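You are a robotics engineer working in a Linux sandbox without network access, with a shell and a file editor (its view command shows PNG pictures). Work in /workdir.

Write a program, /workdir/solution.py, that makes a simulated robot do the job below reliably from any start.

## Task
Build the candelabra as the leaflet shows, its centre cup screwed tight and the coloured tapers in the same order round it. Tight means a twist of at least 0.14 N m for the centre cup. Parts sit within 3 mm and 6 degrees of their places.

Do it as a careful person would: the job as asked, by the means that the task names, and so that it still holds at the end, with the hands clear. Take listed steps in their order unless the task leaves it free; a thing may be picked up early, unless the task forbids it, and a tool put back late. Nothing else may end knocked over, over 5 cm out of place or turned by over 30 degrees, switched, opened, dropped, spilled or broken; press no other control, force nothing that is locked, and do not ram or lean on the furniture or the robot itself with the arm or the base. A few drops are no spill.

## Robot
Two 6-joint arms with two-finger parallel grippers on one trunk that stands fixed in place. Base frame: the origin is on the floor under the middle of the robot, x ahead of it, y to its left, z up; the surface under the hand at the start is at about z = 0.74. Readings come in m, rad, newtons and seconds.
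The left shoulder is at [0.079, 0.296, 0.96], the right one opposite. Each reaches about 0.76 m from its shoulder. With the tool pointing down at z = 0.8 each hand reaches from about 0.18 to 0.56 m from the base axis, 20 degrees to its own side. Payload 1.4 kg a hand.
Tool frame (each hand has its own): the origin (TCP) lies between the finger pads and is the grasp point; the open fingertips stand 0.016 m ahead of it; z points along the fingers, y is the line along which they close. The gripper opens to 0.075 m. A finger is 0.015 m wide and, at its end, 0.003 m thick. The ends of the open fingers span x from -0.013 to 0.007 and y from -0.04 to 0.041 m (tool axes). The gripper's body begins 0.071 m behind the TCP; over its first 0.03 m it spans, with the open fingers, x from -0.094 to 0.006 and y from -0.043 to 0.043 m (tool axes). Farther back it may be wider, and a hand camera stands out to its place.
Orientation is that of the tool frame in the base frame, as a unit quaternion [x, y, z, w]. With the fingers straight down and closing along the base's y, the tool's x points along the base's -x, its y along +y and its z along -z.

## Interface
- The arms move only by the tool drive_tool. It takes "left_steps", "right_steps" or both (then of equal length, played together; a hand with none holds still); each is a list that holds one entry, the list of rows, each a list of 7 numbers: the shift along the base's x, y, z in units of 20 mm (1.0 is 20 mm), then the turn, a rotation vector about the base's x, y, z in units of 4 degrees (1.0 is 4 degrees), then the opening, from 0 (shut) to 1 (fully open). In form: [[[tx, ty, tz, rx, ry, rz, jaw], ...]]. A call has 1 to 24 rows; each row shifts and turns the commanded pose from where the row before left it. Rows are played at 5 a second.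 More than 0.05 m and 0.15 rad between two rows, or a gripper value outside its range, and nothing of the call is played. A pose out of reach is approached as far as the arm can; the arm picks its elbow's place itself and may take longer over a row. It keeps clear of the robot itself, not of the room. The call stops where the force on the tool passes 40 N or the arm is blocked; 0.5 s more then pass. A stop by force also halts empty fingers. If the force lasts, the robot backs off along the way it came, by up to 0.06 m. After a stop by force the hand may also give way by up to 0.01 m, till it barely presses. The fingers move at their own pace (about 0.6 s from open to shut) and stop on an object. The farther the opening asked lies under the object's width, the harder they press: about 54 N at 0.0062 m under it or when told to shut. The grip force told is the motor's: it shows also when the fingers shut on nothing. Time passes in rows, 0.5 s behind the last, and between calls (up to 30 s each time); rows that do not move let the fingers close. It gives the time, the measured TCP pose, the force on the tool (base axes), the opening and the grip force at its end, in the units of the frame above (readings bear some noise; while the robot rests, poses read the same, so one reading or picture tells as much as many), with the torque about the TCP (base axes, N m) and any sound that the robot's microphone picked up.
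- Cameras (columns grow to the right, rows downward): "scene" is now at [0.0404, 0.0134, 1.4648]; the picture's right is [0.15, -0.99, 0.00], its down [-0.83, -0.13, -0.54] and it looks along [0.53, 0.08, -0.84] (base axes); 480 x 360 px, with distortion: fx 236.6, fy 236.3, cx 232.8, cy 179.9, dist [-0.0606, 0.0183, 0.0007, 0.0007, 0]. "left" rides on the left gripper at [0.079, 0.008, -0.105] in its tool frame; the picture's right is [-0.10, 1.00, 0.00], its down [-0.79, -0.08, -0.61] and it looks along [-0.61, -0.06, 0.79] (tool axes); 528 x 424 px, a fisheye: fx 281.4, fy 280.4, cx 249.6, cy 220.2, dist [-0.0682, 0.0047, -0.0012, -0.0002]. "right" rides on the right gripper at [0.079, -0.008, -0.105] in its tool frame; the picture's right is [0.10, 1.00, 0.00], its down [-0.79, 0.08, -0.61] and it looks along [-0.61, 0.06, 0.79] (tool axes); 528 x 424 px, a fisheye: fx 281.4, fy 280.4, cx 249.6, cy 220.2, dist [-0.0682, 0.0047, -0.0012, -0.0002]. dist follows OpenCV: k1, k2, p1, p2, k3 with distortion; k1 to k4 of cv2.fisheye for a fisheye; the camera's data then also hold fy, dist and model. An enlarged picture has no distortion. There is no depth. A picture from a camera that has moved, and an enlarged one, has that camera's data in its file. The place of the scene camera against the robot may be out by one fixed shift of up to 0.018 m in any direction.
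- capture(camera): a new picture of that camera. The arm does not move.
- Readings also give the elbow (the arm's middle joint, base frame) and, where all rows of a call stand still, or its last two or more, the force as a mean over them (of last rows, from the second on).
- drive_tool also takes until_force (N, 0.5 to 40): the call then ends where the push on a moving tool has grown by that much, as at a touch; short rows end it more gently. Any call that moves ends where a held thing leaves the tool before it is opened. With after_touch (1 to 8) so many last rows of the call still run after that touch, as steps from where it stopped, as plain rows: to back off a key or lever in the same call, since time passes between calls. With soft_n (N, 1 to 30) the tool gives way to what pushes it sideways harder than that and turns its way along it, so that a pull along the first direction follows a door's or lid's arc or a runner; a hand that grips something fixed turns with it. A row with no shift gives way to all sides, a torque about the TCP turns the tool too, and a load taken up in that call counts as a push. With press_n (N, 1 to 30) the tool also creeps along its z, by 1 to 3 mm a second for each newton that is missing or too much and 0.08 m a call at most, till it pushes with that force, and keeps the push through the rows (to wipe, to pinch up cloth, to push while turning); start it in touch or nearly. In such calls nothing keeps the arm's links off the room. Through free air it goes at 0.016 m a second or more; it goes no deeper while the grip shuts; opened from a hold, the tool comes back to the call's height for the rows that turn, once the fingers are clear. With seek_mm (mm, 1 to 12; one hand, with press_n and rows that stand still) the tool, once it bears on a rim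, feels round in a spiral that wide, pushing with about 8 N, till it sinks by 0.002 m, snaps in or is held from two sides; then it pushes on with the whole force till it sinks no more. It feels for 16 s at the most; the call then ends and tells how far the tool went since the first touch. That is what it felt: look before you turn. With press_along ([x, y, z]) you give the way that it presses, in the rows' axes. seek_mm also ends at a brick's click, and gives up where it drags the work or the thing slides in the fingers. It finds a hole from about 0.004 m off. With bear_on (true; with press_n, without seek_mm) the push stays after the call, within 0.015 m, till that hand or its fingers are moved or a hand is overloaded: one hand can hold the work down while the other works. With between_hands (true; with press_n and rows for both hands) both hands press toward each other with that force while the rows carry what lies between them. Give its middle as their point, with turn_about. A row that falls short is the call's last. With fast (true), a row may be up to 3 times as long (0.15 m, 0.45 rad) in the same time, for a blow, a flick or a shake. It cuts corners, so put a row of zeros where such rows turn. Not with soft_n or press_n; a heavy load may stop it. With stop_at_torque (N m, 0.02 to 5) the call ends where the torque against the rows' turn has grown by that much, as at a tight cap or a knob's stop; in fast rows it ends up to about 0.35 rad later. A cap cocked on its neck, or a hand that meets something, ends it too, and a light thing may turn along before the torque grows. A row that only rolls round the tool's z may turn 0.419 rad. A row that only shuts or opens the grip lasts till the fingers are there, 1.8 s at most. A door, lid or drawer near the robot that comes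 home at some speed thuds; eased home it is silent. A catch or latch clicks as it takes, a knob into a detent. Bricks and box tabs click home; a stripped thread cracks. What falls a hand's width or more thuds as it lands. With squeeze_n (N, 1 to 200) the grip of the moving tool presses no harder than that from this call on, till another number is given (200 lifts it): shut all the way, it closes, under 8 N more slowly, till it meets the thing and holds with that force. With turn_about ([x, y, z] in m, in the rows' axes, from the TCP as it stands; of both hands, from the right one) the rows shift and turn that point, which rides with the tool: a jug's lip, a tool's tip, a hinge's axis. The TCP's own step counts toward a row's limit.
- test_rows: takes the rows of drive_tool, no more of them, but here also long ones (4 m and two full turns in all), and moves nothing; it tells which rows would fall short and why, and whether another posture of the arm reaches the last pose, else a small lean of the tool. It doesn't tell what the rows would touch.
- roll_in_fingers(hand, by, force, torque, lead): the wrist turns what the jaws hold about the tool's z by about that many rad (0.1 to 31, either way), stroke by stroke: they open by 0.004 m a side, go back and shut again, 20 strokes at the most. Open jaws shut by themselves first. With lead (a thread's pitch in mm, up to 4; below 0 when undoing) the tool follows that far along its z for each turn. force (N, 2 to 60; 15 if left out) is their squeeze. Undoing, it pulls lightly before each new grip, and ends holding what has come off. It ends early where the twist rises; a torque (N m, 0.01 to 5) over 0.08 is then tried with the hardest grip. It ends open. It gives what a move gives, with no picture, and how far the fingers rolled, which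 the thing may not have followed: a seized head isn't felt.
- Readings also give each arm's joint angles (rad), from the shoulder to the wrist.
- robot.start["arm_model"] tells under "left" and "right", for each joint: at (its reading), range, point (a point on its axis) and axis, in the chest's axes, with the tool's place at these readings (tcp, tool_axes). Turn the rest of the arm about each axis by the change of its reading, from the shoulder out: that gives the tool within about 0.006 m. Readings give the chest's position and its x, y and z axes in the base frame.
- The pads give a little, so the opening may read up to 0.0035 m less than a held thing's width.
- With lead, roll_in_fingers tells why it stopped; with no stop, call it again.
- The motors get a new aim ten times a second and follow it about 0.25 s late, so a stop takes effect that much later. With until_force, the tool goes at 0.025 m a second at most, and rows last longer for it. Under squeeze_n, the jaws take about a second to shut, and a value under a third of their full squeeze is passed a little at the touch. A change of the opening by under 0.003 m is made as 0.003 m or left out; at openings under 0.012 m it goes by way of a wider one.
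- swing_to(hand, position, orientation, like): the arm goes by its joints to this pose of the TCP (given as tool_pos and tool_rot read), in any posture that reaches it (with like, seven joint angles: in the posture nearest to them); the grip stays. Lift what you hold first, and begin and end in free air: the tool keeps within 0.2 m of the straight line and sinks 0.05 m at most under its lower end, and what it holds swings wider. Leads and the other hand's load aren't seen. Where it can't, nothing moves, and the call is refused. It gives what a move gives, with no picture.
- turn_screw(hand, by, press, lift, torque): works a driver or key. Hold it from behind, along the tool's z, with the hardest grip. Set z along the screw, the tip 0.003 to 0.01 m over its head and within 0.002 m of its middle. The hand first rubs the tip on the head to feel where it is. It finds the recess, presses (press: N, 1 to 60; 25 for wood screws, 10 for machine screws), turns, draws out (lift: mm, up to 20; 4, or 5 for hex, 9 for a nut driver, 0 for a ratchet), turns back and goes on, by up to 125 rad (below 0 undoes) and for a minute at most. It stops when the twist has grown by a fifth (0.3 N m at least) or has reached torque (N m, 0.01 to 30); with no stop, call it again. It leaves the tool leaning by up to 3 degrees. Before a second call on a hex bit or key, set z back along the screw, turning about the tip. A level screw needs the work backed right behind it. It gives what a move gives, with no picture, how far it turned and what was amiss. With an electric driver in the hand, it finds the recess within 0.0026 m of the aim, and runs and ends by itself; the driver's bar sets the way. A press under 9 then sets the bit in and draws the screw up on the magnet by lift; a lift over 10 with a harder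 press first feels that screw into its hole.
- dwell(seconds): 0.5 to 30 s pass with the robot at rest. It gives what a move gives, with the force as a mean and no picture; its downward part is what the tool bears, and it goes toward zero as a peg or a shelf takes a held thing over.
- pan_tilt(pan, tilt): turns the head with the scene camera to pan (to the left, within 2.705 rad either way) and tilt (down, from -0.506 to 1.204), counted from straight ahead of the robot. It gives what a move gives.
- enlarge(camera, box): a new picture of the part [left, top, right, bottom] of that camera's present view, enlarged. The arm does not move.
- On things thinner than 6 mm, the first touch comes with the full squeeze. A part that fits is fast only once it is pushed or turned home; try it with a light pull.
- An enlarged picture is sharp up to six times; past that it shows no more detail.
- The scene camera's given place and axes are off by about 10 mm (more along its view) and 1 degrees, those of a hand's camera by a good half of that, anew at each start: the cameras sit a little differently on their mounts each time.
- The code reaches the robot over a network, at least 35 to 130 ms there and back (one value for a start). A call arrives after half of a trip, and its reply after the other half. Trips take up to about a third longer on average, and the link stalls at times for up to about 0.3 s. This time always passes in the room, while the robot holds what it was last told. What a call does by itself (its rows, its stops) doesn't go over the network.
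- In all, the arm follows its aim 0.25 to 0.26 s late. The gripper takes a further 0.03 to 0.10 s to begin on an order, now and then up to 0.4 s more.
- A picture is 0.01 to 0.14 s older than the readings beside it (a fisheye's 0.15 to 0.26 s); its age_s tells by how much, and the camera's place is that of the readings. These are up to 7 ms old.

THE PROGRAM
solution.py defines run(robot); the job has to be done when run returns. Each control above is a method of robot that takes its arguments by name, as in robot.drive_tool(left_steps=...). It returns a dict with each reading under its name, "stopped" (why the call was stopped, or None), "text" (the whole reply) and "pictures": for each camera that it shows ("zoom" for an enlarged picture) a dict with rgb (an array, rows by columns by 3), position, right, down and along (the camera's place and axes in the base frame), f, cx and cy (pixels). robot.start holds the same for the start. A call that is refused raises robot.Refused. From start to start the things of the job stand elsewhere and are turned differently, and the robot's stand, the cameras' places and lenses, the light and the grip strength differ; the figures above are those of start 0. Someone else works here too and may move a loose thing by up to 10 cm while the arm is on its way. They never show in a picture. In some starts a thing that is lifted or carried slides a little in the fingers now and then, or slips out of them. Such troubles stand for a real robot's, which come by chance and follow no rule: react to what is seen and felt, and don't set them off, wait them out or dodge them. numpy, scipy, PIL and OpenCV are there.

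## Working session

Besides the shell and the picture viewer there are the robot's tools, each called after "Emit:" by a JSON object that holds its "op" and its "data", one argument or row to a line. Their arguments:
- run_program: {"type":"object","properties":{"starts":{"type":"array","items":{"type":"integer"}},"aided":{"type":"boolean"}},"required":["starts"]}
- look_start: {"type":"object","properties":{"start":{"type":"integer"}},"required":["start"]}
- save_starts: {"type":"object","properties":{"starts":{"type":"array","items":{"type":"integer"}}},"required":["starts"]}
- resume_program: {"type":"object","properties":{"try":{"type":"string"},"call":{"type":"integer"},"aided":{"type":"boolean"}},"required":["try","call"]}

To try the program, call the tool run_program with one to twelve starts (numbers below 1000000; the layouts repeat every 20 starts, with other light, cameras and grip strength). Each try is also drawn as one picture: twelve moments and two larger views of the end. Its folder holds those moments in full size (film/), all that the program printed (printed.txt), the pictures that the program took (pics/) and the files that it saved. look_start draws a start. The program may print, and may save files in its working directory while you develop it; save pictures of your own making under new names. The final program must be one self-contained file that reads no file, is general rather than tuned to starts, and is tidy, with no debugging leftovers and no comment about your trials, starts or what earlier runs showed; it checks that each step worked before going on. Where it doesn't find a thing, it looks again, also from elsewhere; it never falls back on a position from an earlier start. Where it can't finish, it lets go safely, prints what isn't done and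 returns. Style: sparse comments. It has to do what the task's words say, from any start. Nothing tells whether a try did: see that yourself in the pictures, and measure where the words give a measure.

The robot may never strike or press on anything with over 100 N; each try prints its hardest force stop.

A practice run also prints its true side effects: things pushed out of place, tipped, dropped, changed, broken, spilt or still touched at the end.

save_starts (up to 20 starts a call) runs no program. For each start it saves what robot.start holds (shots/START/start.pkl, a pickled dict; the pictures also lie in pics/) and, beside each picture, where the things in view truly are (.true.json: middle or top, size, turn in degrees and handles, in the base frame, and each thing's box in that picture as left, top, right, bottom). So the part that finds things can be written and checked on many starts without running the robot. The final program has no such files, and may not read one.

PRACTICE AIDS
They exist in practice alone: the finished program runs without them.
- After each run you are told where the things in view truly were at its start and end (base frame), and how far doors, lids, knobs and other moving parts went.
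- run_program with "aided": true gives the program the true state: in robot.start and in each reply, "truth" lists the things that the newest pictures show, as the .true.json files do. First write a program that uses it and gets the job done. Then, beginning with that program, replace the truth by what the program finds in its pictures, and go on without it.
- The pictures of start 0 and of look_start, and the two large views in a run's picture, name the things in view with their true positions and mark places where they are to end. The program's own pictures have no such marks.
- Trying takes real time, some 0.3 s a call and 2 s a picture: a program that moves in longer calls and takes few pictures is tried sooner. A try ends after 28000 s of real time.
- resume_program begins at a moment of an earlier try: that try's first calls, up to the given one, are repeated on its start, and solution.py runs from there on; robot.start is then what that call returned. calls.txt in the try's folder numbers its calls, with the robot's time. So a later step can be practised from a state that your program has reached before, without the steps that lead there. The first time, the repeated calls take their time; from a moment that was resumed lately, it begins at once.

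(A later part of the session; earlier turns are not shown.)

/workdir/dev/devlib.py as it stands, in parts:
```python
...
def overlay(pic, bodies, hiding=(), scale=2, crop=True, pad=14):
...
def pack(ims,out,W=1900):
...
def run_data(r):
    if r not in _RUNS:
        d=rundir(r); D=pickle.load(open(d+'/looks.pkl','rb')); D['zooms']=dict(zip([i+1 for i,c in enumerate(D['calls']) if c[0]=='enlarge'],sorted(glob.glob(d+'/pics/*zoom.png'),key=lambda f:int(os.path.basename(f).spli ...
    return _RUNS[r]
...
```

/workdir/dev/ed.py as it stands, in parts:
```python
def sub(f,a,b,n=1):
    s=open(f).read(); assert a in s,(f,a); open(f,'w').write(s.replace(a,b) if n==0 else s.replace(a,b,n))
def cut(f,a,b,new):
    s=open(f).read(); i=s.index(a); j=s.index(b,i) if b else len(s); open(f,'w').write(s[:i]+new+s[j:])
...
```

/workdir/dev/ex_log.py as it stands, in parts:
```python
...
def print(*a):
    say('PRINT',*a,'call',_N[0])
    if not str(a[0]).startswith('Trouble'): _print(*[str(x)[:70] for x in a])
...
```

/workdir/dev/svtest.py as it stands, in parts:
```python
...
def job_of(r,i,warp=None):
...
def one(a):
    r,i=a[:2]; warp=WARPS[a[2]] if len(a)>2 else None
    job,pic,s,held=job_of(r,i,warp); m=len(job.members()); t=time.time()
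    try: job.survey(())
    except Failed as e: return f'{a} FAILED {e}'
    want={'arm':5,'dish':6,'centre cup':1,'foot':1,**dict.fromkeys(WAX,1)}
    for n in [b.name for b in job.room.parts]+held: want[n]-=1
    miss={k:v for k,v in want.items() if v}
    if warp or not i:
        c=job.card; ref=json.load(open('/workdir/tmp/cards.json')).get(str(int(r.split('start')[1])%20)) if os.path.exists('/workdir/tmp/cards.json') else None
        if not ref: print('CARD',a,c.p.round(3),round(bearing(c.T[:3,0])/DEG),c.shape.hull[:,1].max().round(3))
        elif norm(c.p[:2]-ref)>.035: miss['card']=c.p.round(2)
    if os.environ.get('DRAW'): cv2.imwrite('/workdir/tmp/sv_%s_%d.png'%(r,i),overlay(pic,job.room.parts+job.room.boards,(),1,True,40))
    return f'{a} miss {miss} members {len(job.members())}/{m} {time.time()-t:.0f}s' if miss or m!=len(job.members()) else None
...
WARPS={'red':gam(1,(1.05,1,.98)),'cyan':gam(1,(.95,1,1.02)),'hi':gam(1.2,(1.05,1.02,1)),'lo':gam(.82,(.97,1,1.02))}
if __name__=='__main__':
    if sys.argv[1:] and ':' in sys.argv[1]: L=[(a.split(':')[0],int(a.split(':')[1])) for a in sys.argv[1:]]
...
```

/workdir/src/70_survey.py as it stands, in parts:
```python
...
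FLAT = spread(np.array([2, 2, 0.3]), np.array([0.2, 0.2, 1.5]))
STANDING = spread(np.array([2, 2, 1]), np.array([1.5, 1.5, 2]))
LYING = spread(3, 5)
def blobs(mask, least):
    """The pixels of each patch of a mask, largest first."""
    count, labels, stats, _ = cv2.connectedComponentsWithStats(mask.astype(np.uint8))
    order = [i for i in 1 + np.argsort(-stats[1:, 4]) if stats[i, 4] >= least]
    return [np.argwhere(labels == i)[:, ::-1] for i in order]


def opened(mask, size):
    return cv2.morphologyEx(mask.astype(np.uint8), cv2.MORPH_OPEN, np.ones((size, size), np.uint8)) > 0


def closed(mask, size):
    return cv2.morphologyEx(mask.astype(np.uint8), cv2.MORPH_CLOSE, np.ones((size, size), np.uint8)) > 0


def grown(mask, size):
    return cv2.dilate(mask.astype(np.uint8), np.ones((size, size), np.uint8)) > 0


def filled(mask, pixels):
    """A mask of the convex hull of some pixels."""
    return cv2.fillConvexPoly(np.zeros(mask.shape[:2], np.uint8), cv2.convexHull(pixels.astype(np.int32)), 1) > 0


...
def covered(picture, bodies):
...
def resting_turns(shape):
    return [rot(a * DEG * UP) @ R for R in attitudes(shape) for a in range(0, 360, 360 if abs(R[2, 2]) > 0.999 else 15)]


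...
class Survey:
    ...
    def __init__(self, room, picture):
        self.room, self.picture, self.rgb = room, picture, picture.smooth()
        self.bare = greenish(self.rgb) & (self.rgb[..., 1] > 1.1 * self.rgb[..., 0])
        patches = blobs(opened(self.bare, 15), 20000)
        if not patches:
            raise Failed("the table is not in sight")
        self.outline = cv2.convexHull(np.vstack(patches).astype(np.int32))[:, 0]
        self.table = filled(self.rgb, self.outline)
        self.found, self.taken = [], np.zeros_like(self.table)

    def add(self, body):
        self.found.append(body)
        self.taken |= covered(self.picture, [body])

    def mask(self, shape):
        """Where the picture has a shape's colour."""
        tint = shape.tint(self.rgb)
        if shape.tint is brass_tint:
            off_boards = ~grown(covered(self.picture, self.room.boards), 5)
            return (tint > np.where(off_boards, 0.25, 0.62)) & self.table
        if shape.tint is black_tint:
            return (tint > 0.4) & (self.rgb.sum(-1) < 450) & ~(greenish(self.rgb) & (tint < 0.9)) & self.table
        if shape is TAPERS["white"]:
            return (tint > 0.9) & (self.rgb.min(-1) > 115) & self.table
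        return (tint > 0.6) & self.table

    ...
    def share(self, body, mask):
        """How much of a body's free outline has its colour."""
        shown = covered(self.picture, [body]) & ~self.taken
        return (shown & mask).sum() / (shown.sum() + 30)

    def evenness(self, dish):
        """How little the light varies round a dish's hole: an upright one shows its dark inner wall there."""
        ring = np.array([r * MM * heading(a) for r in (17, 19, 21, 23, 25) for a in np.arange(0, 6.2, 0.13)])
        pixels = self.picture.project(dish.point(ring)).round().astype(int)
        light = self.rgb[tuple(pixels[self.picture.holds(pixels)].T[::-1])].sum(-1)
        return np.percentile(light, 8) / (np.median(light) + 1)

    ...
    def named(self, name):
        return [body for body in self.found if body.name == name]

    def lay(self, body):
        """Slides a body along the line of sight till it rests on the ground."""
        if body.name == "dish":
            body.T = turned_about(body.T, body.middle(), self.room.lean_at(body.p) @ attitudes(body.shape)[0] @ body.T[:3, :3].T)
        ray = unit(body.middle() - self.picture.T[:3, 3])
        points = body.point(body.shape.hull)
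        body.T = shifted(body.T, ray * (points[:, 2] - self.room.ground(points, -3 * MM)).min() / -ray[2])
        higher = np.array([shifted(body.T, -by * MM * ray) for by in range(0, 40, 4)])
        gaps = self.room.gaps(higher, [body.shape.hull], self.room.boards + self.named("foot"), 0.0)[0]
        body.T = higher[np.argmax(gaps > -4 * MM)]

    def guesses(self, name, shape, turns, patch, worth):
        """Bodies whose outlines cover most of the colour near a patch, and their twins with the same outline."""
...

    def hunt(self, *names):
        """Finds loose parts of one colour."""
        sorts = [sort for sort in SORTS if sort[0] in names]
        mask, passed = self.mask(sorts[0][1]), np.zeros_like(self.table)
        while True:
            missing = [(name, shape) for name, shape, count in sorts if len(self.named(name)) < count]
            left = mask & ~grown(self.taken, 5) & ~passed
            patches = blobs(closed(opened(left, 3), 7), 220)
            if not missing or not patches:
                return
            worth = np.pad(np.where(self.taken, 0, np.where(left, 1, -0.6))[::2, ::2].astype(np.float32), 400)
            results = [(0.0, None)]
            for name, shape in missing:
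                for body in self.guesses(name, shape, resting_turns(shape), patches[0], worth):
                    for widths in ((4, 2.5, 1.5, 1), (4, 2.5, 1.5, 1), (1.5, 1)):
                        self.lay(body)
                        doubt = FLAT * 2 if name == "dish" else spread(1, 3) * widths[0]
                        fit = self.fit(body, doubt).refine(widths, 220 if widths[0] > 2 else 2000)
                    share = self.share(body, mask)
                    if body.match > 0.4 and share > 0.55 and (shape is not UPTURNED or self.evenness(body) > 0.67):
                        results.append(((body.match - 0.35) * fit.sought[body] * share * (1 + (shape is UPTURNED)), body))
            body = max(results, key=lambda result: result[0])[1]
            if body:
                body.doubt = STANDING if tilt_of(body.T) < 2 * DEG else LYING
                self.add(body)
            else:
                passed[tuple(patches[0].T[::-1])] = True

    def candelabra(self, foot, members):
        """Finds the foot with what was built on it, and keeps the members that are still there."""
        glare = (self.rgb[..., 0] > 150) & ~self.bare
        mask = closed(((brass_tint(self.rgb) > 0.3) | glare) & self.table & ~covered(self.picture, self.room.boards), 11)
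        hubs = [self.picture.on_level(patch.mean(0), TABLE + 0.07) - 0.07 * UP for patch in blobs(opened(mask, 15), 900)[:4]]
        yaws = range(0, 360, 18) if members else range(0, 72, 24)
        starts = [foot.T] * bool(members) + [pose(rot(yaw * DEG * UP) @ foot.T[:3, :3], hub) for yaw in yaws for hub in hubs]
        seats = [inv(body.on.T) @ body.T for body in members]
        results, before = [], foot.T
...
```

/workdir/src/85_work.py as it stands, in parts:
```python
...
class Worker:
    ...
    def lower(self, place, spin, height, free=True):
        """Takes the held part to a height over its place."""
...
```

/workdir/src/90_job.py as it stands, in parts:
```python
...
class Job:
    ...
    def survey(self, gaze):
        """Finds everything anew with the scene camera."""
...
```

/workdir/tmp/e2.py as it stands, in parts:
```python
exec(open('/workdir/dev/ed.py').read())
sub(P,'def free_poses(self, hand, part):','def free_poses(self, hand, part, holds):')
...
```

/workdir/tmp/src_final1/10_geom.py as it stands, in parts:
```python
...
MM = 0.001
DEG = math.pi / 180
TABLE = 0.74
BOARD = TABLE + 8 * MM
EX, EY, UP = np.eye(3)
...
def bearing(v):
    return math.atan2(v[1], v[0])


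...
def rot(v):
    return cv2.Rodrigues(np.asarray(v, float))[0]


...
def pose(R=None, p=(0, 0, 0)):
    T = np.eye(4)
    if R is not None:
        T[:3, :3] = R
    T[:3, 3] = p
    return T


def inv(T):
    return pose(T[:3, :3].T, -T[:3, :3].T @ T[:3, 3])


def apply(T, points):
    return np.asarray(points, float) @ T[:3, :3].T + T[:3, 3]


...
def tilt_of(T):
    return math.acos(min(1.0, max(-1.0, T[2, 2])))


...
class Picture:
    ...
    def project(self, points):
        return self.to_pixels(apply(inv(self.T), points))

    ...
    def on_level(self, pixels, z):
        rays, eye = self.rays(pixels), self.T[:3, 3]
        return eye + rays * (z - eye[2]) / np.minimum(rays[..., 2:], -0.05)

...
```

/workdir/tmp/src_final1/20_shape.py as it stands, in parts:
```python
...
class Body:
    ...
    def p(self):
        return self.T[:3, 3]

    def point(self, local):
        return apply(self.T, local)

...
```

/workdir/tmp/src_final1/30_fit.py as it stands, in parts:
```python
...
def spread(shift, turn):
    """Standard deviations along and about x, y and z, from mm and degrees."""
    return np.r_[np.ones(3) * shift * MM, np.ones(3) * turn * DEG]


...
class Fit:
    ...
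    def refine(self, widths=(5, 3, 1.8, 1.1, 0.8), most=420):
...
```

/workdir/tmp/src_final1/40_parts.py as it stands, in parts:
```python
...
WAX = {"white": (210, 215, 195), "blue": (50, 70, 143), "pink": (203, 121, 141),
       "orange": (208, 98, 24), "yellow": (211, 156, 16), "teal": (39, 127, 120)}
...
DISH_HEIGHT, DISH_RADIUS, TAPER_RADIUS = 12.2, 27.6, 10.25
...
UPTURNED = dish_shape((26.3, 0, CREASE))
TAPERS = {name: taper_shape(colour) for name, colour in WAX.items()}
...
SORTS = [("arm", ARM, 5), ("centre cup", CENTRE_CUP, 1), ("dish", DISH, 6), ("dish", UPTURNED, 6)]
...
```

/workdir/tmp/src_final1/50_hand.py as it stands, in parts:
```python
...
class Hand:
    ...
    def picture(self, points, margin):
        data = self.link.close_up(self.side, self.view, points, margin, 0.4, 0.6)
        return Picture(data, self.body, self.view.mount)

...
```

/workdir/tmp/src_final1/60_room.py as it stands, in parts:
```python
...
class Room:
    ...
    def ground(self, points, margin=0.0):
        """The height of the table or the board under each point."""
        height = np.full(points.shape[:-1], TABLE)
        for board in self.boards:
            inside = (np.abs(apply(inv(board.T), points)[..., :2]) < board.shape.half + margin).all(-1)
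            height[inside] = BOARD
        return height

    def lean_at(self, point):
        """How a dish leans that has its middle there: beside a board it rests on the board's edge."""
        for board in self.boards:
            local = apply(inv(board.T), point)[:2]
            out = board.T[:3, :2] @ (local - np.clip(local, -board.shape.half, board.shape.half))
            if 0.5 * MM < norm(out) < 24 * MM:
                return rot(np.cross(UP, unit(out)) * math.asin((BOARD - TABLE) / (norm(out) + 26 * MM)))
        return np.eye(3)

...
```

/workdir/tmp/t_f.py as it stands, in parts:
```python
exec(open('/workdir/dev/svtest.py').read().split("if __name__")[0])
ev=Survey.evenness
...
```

View /workdir/tmp/a.png

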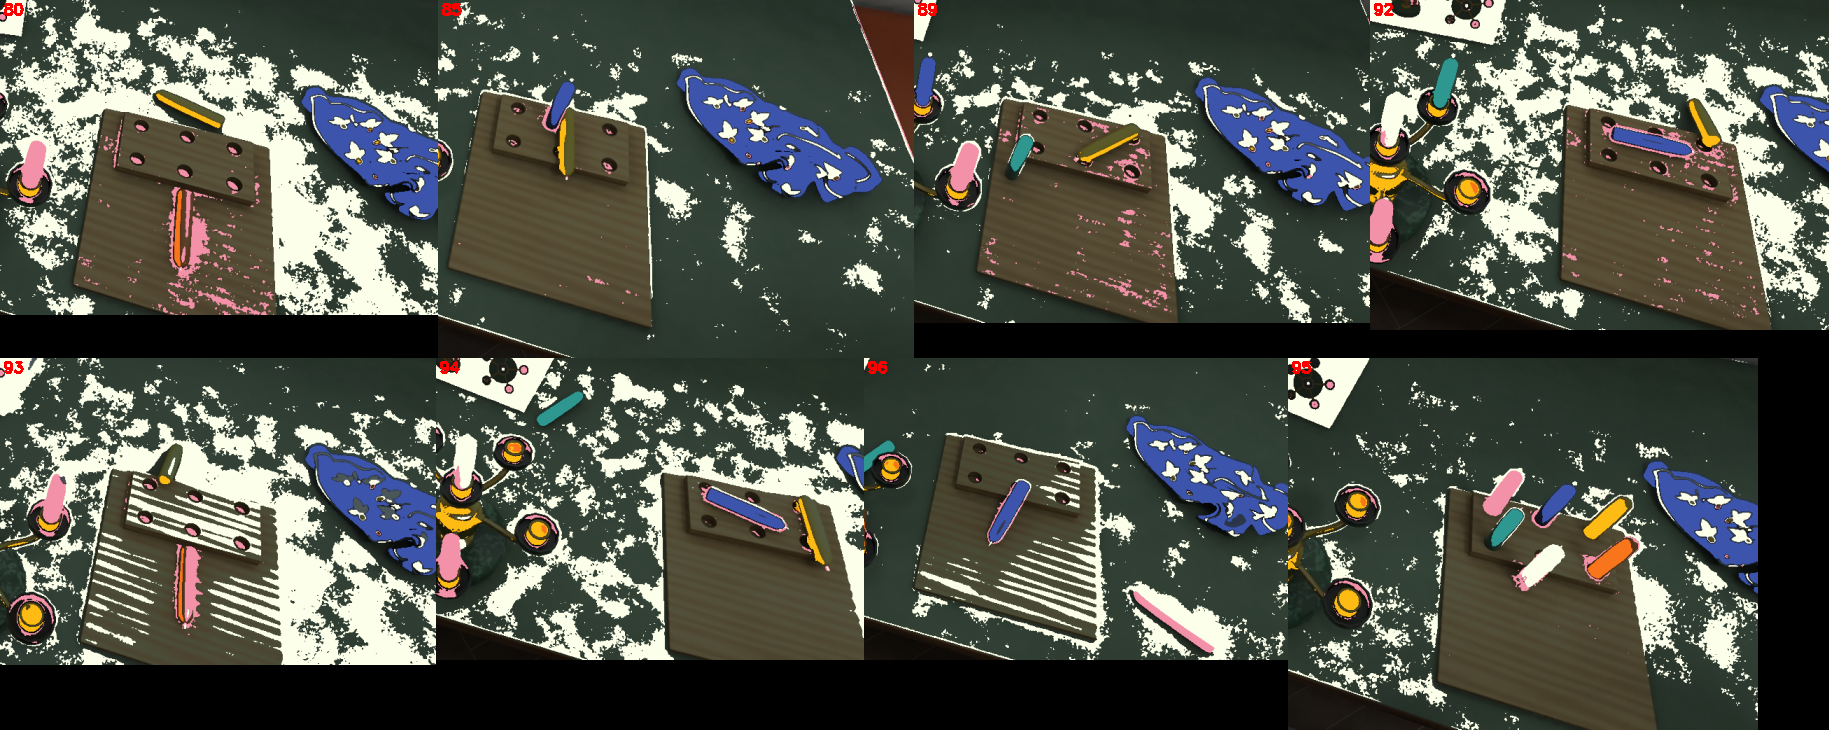

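```bash
cd /workdir; cat > tmp/v3.py <<'E'
exec(open('/workdir/dev/devlib.py').read())
# sample cross-sections; coordinates in the first montage (tile origin given)
S=[(80,(0,0),(220,105),(208,140),'yel'),(80,(0,0),(188,265),(230,265),'or'),(85,(501,0),(630,175),(668,175),'yel'),(92,(0,830),(366,975),(398,960),'yel'),(93,(525,830),(702,945),(738,958),'yel'),(93,(525,830),(718,1090),(760,1090),'or'),(94,(1023,830),(1438,1035),(1476,1025),'yel'),(96,(538,1208),(880,1520),(902,1490),'pink'),(95,(0,1208),(272,1432),(300,1460),'wh')]
for k,o,a,b,n in S:
    f=sorted(glob.glob('/workdir/runs/028_start%d/m*.png'%k))[-1]; im=cv2.blur(cv2.imread(f)[...,::-1],(3,3)); H,W=im.shape[:2]
    P=np.linspace(a,b,11); P=((P-o)/.8+(int(W*.45),int(H*.12))).round().astype(int)
    print(k,n,' '.join('%d,%d,%d'%tuple(im[y,x]) for x,y in P))
E
python3 tmp/v3.py; sed -n 38,175p src/30_fit.py
```

```text
80 yel 148,185,155 146,184,154 143,178,148 176,192,129 255,255,141 255,240,115 204,155,19 102,85,32 74,91,74 101,126,103 110,135,110
80 or 235,208,145 220,192,133 148,125,85 207,101,36 255,143,67 255,174,106 255,188,124 246,173,107 220,190,134 235,205,145 242,214,153
85 yel 213,183,122 76,60,33 85,62,25 230,174,30 255,236,76 255,255,118 255,255,125 230,205,114 222,193,131 239,211,146 249,221,156
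92 yel 76,95,79 73,91,76 117,104,53 206,157,28 254,215,66 255,251,116 255,255,140 200,210,134 151,184,151 152,186,155 151,188,156
93 yel 129,160,133 112,139,113 101,121,98 193,183,86 216,239,139 216,248,182 216,248,180 176,198,129 123,150,123 129,160,132 132,164,136
93 or 216,205,147 194,169,116 132,105,70 201,103,38 216,152,90 216,185,135 216,197,152 213,186,133 215,202,145 216,207,149 215,204,145
94 yel 169,150,103 69,50,23 75,56,29 189,140,33 234,199,75 238,236,131 238,250,165 238,253,179 219,197,133 229,209,147 235,220,158
96 pink 124,155,128 106,134,109 76,87,73 142,91,100 210,164,183 211,215,208 211,222,209 206,214,204 146,175,146 143,177,147 141,180,149
95 wh 224,206,145 223,202,140 222,201,141 179,182,154 182,183,156 199,200,172 217,221,195 229,235,213 172,163,135 126,101,61 150,127,84
    return -0.55 * np.log(rgb.sum(-1) + 60)


def slopes_of(picture, tint):
    """Where a tint rises in a picture, at half size, as vectors of length under one."""
    if tint not in picture.layers:
        small = cv2.resize(picture.rgb, None, fx=0.5, fy=0.5, interpolation=cv2.INTER_AREA)
        level = cv2.GaussianBlur(tint(small.astype(np.float32)).astype(np.float32), (0, 0), 1.3)
        field = np.dstack(np.gradient(level)[::-1])
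        field /= np.linalg.norm(field, axis=-1, keepdims=True) + 0.035
        field[[0, -1]] = field[:, [0, -1]] = 0
        picture.layers[tint] = field
    return picture.layers[tint]


def peaks_of(score, count, apart):
    top = np.argwhere(score >= cv2.dilate(score, np.ones((apart, apart), np.uint8)))
    return top[np.argsort(-score[tuple(top.T)])[:count]]


class Tie:
    """What is believed of a body's pose, on its own or relative to another body."""

    def __init__(self, body, spread, on=None, T=None):
        self.body, self.on = body, on
        self.T = T if T is not None else body.T.copy() if on is None else inv(on.T) @ body.T
        spread = np.asarray(spread, float)
        self.weight = np.diag(spread ** -2.0) if spread.ndim == 1 else np.linalg.inv(spread)

    def linear(self):
        """The error in the believed pose's axes, and how it grows with each body's nudge."""
        believed = self.T if self.on is None else self.on.T @ self.T
        back = np.kron(np.eye(2), believed[:3, :3].T)
        slopes = {self.body: back}
        if self.on is not None:
            lever = np.eye(6)
            lever[:3, 3:] = -skew(self.body.p - self.on.p)
            slopes[self.on] = -back @ lever
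        return back @ between(believed, self.body.T), slopes


def spread(shift, turn):
    """Standard deviations along and about x, y and z, from mm and degrees."""
    return np.r_[np.ones(3) * shift * MM, np.ones(3) * turn * DEG]


class Edges:
    """The edges of one body that a picture should show."""

    def __init__(self, picture, body, others, most=420):
        self.picture, self.body = picture, body
        eye = picture.T[:3, 3]
        rows = body.shape.edges(apply(inv(body.T), eye))
        self.local, self.tangent, self.kind = rows[:, :3], rows[:, 3:6], rows[:, 6]
        self.side = np.zeros(len(rows))
        pixels, normals, seen_from = self.view()
        self.keep(picture.holds(pixels, 4) & (seen_from[:, 2] > 0.03))
        self.keep(np.arange(len(self.local)) % (len(self.local) // (3 * most) + 1) == 0)
        pixels, normals, seen_from = self.view()
        distance = np.linalg.norm(seen_from, axis=1)
        close = np.maximum(0.35 * MM * picture.f[0] / distance, 0.5)[:, None]
        probes = pixels + normals * np.array([-close, close, -close - 2.2, close + 2.2])
        rays = picture.rays(probes.reshape(-1, 2))
        bodies = [body] + [b for b in others if b is not body]
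        depths = np.array([b.shape.depth(apply(inv(b.T), eye), rays @ b.T[:3, :3]) for b in bodies])
        depths = depths.reshape(len(bodies), 4, -1)
        first = depths.min(0)
        owner = np.where(np.isfinite(first), depths.argmin(0), -1)
        covered = (owner[2:] > 0) & (first[2:] < distance - 3 * MM)
        visible = (first[:2].max(0) > distance - 1.5 * MM) & ~covered.any(0)
        own = owner == 0
        border = (own[0] != own[1]) & (own[0] == own[2]) & (own[1] == own[3])
        alike = np.array([b.shape.tint is body.shape.tint for b in bodies] + [False])
        against_other = ~alike[np.where(own[2], owner[3], owner[2])]
        self.side = np.where(border & against_other & (self.kind != FAINT), np.where(own[0], -1.0, 1.0), 0.0)
        step = np.abs(np.minimum(first[0], 9) - np.minimum(first[1], 9)) > 8 * MM
        inner = own[2] & own[3] & ((self.kind != OUTLINE) | step)
        self.keep(visible & (border | inner | (self.kind == FAINT)))
        self.keep(np.arange(len(self.local)) % (len(self.local) // most + 1) == 0)
        self.offsets = self.strengths = None

    def keep(self, which):
        self.local, self.tangent = self.local[which], self.tangent[which]
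        self.kind, self.side = self.kind[which], self.side[which]

    def view(self):
        to_camera = inv(self.picture.T) @ self.body.T
        c = apply(to_camera, self.local)
        pixels = self.picture.to_pixels(c)
        along = unit(self.picture.to_pixels(c + 1e-4 * self.tangent @ to_camera[:3, :3].T) - pixels)
        return pixels, np.c_[along[:, 1], -along[:, 0]], c

    def response(self, reach):
        """How much each step across each edge looks like that edge."""
        pixels, normals, _ = self.view()
        steps = np.arange(-reach - 4, reach + 5)
        lines = pixels[:, None] + steps[:, None] * normals[:, None]
        along = np.c_[-normals[:, 1], normals[:, 0]][:, None]
        strips = [sample(self.picture.smooth(), lines + k * along) for k in (-1.2, 1.2)]
        colour = (strips[0] + strips[1]) / 2
        return pixels, normals, self.likeness(colour, self.picture.holds(lines[:, 3:-3], 1))

    def likeness(self, colour, inside):
        change = np.linalg.norm(colour[:, 4:-2] - colour[:, 2:-4], axis=-1)
        strength = change / (change + 22)
        tint = self.body.shape.tint(colour)
        rise = (tint[:, 6:] + tint[:, 5:-1] - tint[:, 1:-5] - tint[:, :-6]) / 2
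        even, least = (0.65, 0.45) if self.body.shape.matt else (0.35, 0.06)
        fitting = np.where(self.side[:, None] == 0, 0.6, np.clip(even + 2.2 * self.side[:, None] * rise, least, 1))
        light = colour.sum(-1)
        darkens = (light[:, 1:-5] - light[:, 5:-1]) / (light[:, 1:-5] + light[:, 5:-1] + 30)
        fitting = np.where(self.kind[:, None] == HOLE, np.clip(0.2 + 3.5 * darkens, 0.03, 1.2), fitting)
        return change, strength * fitting * inside

    def search(self, reach):
        """Keeps the three likeliest places of each edge."""
        self.pixels, self.normals, (change, score) = self.response(reach)
        before, at, after = change[:, :-2], change[:, 1:-1], change[:, 2:]
        peaks = np.where((at >= before) & (at > after), score[:, 1:-1], 0)
        fine = np.clip((before - after) / (2 * np.minimum(before - 2 * at + after, -1e-6)), -0.5, 0.5)
        places = np.arange(-reach, reach + 1) + fine
        best = np.argsort(-peaks * np.exp(-0.5 * (places / reach) ** 2), axis=1)[:, :3]
        self.offsets = np.take_along_axis(places, best, 1)
        self.strengths = np.take_along_axis(peaks, best, 1)

    def votes(self, shifts):
        """How well the edges fit the picture under each shift, given in double pixels."""
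        pixels, normals, _ = self.view()
        total = np.zeros(shifts.shape[:-1], np.float32)
        cues = [(self.body.shape.tint, self.side), (darkness, 1.0 * (self.kind == HOLE))]
        for tint, sign in cues + [(darkness, 0.7 * self.side), (darkness, -0.7 * self.side)] * self.body.shape.matt:
            used = np.flatnonzero(sign)[::len(sign) // 130 + 1]
            if len(used):
                field = slopes_of(self.picture, tint)
                at = np.rint((pixels[used] - 0.5) / 2).astype(int)[:, None, None] + shifts
                met = field[np.clip(at[..., 1], 0, len(field) - 1), np.clip(at[..., 0], 0, field.shape[1] - 1)]
                way = (normals[used] * sign[used, None]).astype(np.float32)[:, None, None]
                total += (np.maximum((met * way).sum(-1), 0) ** 2).sum(0) * (len(sign) // 130 + 1)
```

```bash
cd /workdir; cp -r src tmp/src_028; cat dev/ed.py; grep -n -A7 "def slab\|def rod" src/20_shape.py | cut -d- -f2-; cat > tmp/e1.py <<'E'
exec(open('/workdir/dev/ed.py').read())
sub(R,'''    def lean_at(self, point):''','''    def floor(self, points):
        """The height of the ground or of a board's block under each point."""
        height = self.ground(points, -2 * MM)
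        for board in self.boards:
            T, half, _ = board.shape.solids[0]
            height[(np.abs(apply(inv(board.T @ T), points)[..., :2]) < half[:2] - 2 * MM).all(-1)] = TABLE + T[2, 3] + half[2]
        return height

    def lean_at(self, point):''')
sub(S,'''        self.found, self.taken = [], np.zeros_like(self.table)
''','''        self.glare = self.rgb[..., 0] > 0.96 * np.percentile(self.rgb[..., 0], 99.9)
        self.found, self.taken = [], np.zeros_like(self.table)
''')
sub(S,'''(self.rgb.min(-1) > 115) & self.table
''','''(self.rgb.min(-1) > 115) & ~self.bare & self.table
        if shape is TAPERS["pink"]:
            return (tint > 0.6) & (self.rgb[..., 2] > 0.9 * self.rgb[..., 1]) & self.table
''')
sub(S,'''        """How much of a body's free outline has its colour."""
        shown = covered(self.picture, [body]) & ~self.taken
''','''        """How much of a body's free outline has its colour; wax loses its colour in the glare."""
        shown = covered(self.picture, [body]) & ~self.taken & ~(self.glare & ~mask & body.shape.matt)
''')
sub(S,'''    def lay(self, body):
        """Slides a body along the line of sight till it rests on the ground."""
''','''    def lay_taper(self, taper):
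        """Lowers a taper along the line of sight till it stands, or till no other pitch lets it lie lower."""
        middle, axis, standing = taper.middle(), taper.T[:3, 2], tilt_of(taper.T) < 45 * DEG
        turns = np.array([rot(bearing(axis) * UP) @ rot(pitch * DEG * EY) for pitch in ([0] if standing else range(63, 118, 3))])
        spine = np.outer([0] if standing else np.arange(4, 100, 6), MM * UP) - taper.shape.middle
        middles = self.picture.on_level(self.picture.project(middle)[None], TABLE + np.arange(100, 0, -1) * MM)
        points = middles[:, None, None] + spine @ turns.transpose(0, 2, 1)
        gaps = (points[..., 2] - self.room.floor(points)).min(-1) - (not standing) * TAPER_RADIUS * MM
        level = np.argmax(gaps.max(1) < 0.5 * MM)
        R = turns[gaps[level].argmax()]
        taper.T = pose(R, middles[level] - R @ taper.shape.middle)

    def lay(self, body):
        """Slides a body along the line of sight till it rests on the ground."""
        if body.name in WAX:
            return self.lay_taper(body)
''')
sub(S,'''            worth = np.pad(np.where(self.taken, 0, np.where(left, 1, -0.6))[::2, ::2].astype(np.float32), 400)
''','''            unsure = self.taken | self.glare & sorts[0][1].matt
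            worth = np.pad(np.where(left, 1, np.where(unsure, 0, -0.6))[::2, ::2].astype(np.float32), 400)
''')
E
python3 tmp/e1.py; grep -n -A8 "def on_level" src/*.py | cut -d- -f3-
```

```text
def sub(f,a,b,n=1):
    s=open(f).read(); assert a in s,(f,a); open(f,'w').write(s.replace(a,b) if n==0 else s.replace(a,b,n))
def cut(f,a,b,new):
    s=open(f).read(); i=s.index(a); j=s.index(b,i) if b else len(s); open(f,'w').write(s[:i]+new+s[j:])
G,SH,F,PA,H,R,S,P,W,J=['/workdir/src/'+n+'.py' for n in '10_geom 20_shape 30_fit 40_parts 50_hand 60_room 70_survey 80_plan 85_work 90_job'.split()]
X='/workdir/dev/ex_log.py'
69:    def rod(self, a, b, radius):
        """A cylinder, in mm, for others to keep clear of."""
        a, b = np.array(a) * MM, np.array(b) * MM
        self.solids.append((pose(align(UP, unit(b - a)), (a + b) / 2), np.array([0, 0, norm(b - a) / 2]), radius * MM))
        return self

75:    def slab(self, low, high):
        """A box, in mm, for others to keep clear of."""
        low, high = np.array(low) * MM, np.array(high) * MM
        self.solids.append((pose(None, (low + high) / 2), (high - low) / 2, 0.0))
        return self

    def done(self):
        self.hull = np.vstack(self.pieces)
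src/10_geom.py:176:    def on_level(self, pixels, z):
        rays, eye = self.rays(pixels), self.T[:3, 3]
        return eye + rays * (z - eye[2]) / np.minimum(rays[..., 2:], -0.05)

    def holds(self, pixels, margin=0):
        return ((pixels >= margin) & (pixels <= np.array([self.width, self.height]) - 1 - margin)).all(-1)

    def smooth(self):
        if "smooth" not in self.layers:
```

```bash
cd /workdir; cat > tmp/e1.py <<'E'
exec(open('/workdir/dev/ed.py').read())
cut(S,'    def hunt(self, *names):','    def candelabra(','''    def too_wide(self, mask):
        """Where patches of a colour are too wide for a taper, as a cloth is."""
        wide = np.zeros_like(mask)
        for patch in blobs(closed(opened(mask & ~grown(self.taken, 9), 5), 7), 1000):
            if min(cv2.minAreaRect(self.picture.on_level(patch, BOARD)[:, :2].astype(np.float32))[1]) > 50 * MM:
                wide |= grown(filled(mask, patch), 21)
        return wide

    def hunt(self, *names):
        """Finds loose parts of one colour."""
        sorts = [sort for sort in SORTS if sort[0] in names]
        mask, wax = self.mask(sorts[0][1]), names[0] in WAX
        passed = self.too_wide(mask) if wax else np.zeros_like(mask)
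        while True:
            missing = [(name, shape) for name, shape, count in sorts if len(self.named(name)) < count]
            left = mask & ~grown(self.taken, 5) & ~passed
            patches = blobs(closed(opened(left, 3), 7), 220)
            if not missing or not patches:
                return
            worth = np.pad(np.where(left, 1, np.where(self.taken | self.glare & wax, 0, -0.6))[::2, ::2].astype(np.float32), 400)
            results = []
            for name, shape in missing:
                for body in self.guesses(name, shape, resting_turns(shape), patches[0], worth):
                    for widths in ((4, 2.5, 1.5, 1), (4, 2.5, 1.5, 1), (1.5, 1)):
                        self.lay(body)
                        doubt = FLAT * 2 if name == "dish" else spread(1, 3) * widths[0]
                        fit = self.fit(body, doubt).refine(widths, 220 if widths[0] > 2 else 2000)
                    share = self.share(body, mask)
                    if body.match > 0.4 and share > 0.55 and (shape is not UPTURNED or self.evenness(body) > 0.67):
                        results.append(((body.match - 0.35) * fit.sought[body] * share * (1 + (shape is UPTURNED)), body))
            if results:
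                body = max(results, key=lambda result: result[0])[1]
                body.doubt = STANDING if tilt_of(body.T) < 2 * DEG else LYING
                self.add(body)
            else:
                passed[tuple(patches[0].T[::-1])] = True

''')
sub(S,'self.picture.project(middle)[None], TABLE + np.arange(100, 0, -1) * MM)','self.picture.project(middle), TABLE + np.arange(100, 0, -1)[:, None] * MM)')
E
python3 tmp/e1.py; cat > dev/taptest.py <<'E'
exec(open('/workdir/dev/svtest.py').read().split("if __name__")[0])
# crops of fallen tapers, with what the survey made of them
def cases():
    L=[]
    for d in sorted(glob.glob('/workdir/runs/028*/looks.pkl')):
        r=d.split('/')[-2]; calls=[s['call'] for s in run_data(r)['surveys']]; last=None; names=[]
        for l in open(d[:-9]+'log.txt'):
            if l.startswith('FALL') and l.split()[1] in WAX: last=l.split()[1]
            if l.startswith('SURVEY') and last:
                c=int(l.split()[2]); L.append((r,max(i for i,x in enumerate(calls) if x<=c),last)); last=None
    return L
def two(a):
    r,i,name=a; job,pic,s,held=job_of(r,i); t=time.time()
    try: job.survey(())
    except Failed as e: return f'{a} FAILED {e}',None
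    b=[b for b in job.room.parts if b.name==name]; old=[T for n,T,on in s.get('found',[]) if n==name]
    ms=' '.join('%.2f'%x.match for x in job.room.parts if x.name in WAX and x.name!=name and x.on in job.room.boards)
    if not b:
        im=cv2.resize(pic.rgb[60:460,600:1200,::-1],None,fx=.5,fy=.5); txt='NOT FOUND'
    else:
        b=b[0]; im=overlay(pic,[b],job.room.parts,1.5,False); u,v=(pic.project(b.middle())*1.5).astype(int); im=im[max(0,v-100):v+100,max(0,u-110):u+110].copy()
        txt='%s t%.0f z%.0f m%.2f'%('H' if b.on else '',tilt_of(b.T)/DEG,(b.middle()[2]-TABLE)/MM,b.match)
    cv2.putText(im,'%s:%d %s'%(r[-2:],i,name),(2,12),0,.45,(0,0,255),1); cv2.putText(im,txt,(2,im.shape[0]-5),0,.5,(0,0,255),2)
    pickle.dump(b and (b.T,b.on is not None),open('/workdir/tmp/tap_%s_%d.pkl'%(r,i),'wb'))
    return f'{r[-2:]}:{i} {name} {txt} {b.middle().round(3) if b else ""} | {ms} | {time.time()-t:.0f}s',im
if __name__=='__main__':
    L=cases()
    if sys.argv[1:]: L=[a for a in L if '%s:%d'%(a[0][-2:],a[1]) in sys.argv[1:]]
    with Pool(2) as p: out=p.map(two,L,1)
    print('\n'.join(o[0] for o in out)); pack([o[1] for o in out if o[1] is not None],'/workdir/tmp/a.png',1800)
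E
time python3 dev/taptest.py
```

```text
80:2 white  t88 z19 m0.90 [ 0.404 -0.172  0.759] | 0.87 0.87 0.87 0.88 0.85 | 4s
80:5 yellow  t88 z11 m0.88 [ 0.629 -0.239  0.751] | 0.87 0.88 0.87 0.86 | 4s
80:6 orange  t87 z20 m0.84 [ 0.405 -0.163  0.76 ] | 0.88 0.86 | 4s
80:7 teal  t5 z60 m0.59 [ 0.471 -0.073  0.8  ] |  | 4s
85:4 white  t86 z20 m0.88 [ 0.406 -0.15   0.76 ] | 0.86 0.87 0.86 0.86 0.85 | 4s
85:6 blue  t69 z33 m0.83 [ 0.572 -0.103  0.773] | 0.86 0.87 0.86 0.85 | 4s
85:8 yellow H t5 z62 m0.42 [ 0.494 -0.112  0.802] | 0.87 0.85 | 4s
85:9 pink H t6 z61 m0.55 [ 0.547 -0.036  0.801] | 0.44 | 4s
88:3 white  t0 z62 m0.80 [ 0.416 -0.188  0.802] | 0.86 0.88 0.85 0.87 0.84 | 4s
88:4 teal  t91 z9 m0.72 [ 0.505 -0.033  0.749] | 0.87 0.85 0.87 0.85 | 4s
88:5 blue  t69 z27 m0.85 [ 0.605 -0.223  0.767] | 0.87 0.85 | 4s
88:6 pink  t0 z62 m0.84 [ 0.512 -0.107  0.802] |  | 4s
89:3 white  t0 z62 m0.81 [ 0.444 -0.142  0.802] | 0.87 0.88 0.87 0.86 0.84 | 4s
89:4 yellow NOT FOUND  | 0.73 0.88 0.86 0.85 | 3s
89:5 orange  t0 z63 m0.84 [ 0.465 -0.144  0.803] | 0.88 0.85 | 4s
89:6 teal  t4 z60 m0.68 [ 0.469 -0.075  0.8  ] |  | 4s
91:3 white  t0 z62 m0.83 [ 0.488 -0.188  0.802] | 0.88 0.88 0.88 0.88 0.85 | 4s
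91:4 blue  t76 z26 m0.82 [ 0.647 -0.219  0.766] | 0.87 0.87 0.88 0.85 | 4s
91:5 pink  t79 z16 m0.85 [ 0.583 -0.08   0.756] | 0.88 0.87 | 4s
91:7 teal  t1 z63 m0.85 [ 0.556 -0.101  0.803] |  | 4s
92:4 white  t0 z62 m0.83 [ 0.505 -0.348  0.802] | 0.79 0.87 0.88 0.88 0.86 | 4s
92:5 yellow  t111 z23 m0.86 [ 0.658 -0.401  0.763] | 0.88 0.87 0.87 0.86 | 4s
92:6 teal  t69 z27 m0.79 [ 0.547 -0.217  0.767] | 0.87 0.86 | 4s
92:7 blue  t1 z76 m0.88 [ 0.583 -0.26   0.816] |  | 4s
93:3 white  t87 z20 m0.45 [ 0.4   -0.224  0.76 ] | 0.85 0.87 0.84 0.87 0.85 | 4s
93:4 teal  t0 z62 m0.86 [ 0.494 -0.048  0.802] | 0.85 0.84 0.87 0.85 | 4s
93:5 yellow  t1 z77 m0.85 [ 0.525 -0.145  0.817] | 0.86 0.83 | 4s
93:6 orange  t89 z19 m0.67 [ 0.411 -0.161  0.759] |  | 4s
94:4 white  t1 z62 m0.82 [ 0.51  -0.337  0.802] | 0.86 0.88 0.86 0.87 0.84 | 4s
94:5 yellow  t91 z34 m0.62 [ 0.611 -0.401  0.774] | 0.83 0.88 0.87 0.83 | 3s
94:6 teal  t0 z54 m0.85 [ 0.546 -0.174  0.794] | 0.88 0.84 | 4s
94:8 blue  t93 z33 m0.87 [ 0.577 -0.322  0.773] |  | 4s
95:3 white H t4 z62 m0.42 [ 0.474 -0.283  0.802] | 0.86 0.88 0.85 0.88 0.84 | 3s
96:5 white  t93 z17 m0.44 [ 0.383 -0.179  0.757] | 0.85 0.87 0.84 0.87 0.85 | 4s
96:11 blue  t100 z28 m0.89 [ 0.499 -0.102  0.768] | 0.85 0.88 0.84 0.85 | 3s
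96:12 pink  t94 z8 m0.87 [0.597 0.081 0.748] | 0.86 0.87 | 4s
96:13 teal  t87 z11 m0.77 [0.542 0.131 0.751] |  | 4s
real	1m14.111s
user	2m19.468s
sys	0m3.393s
```

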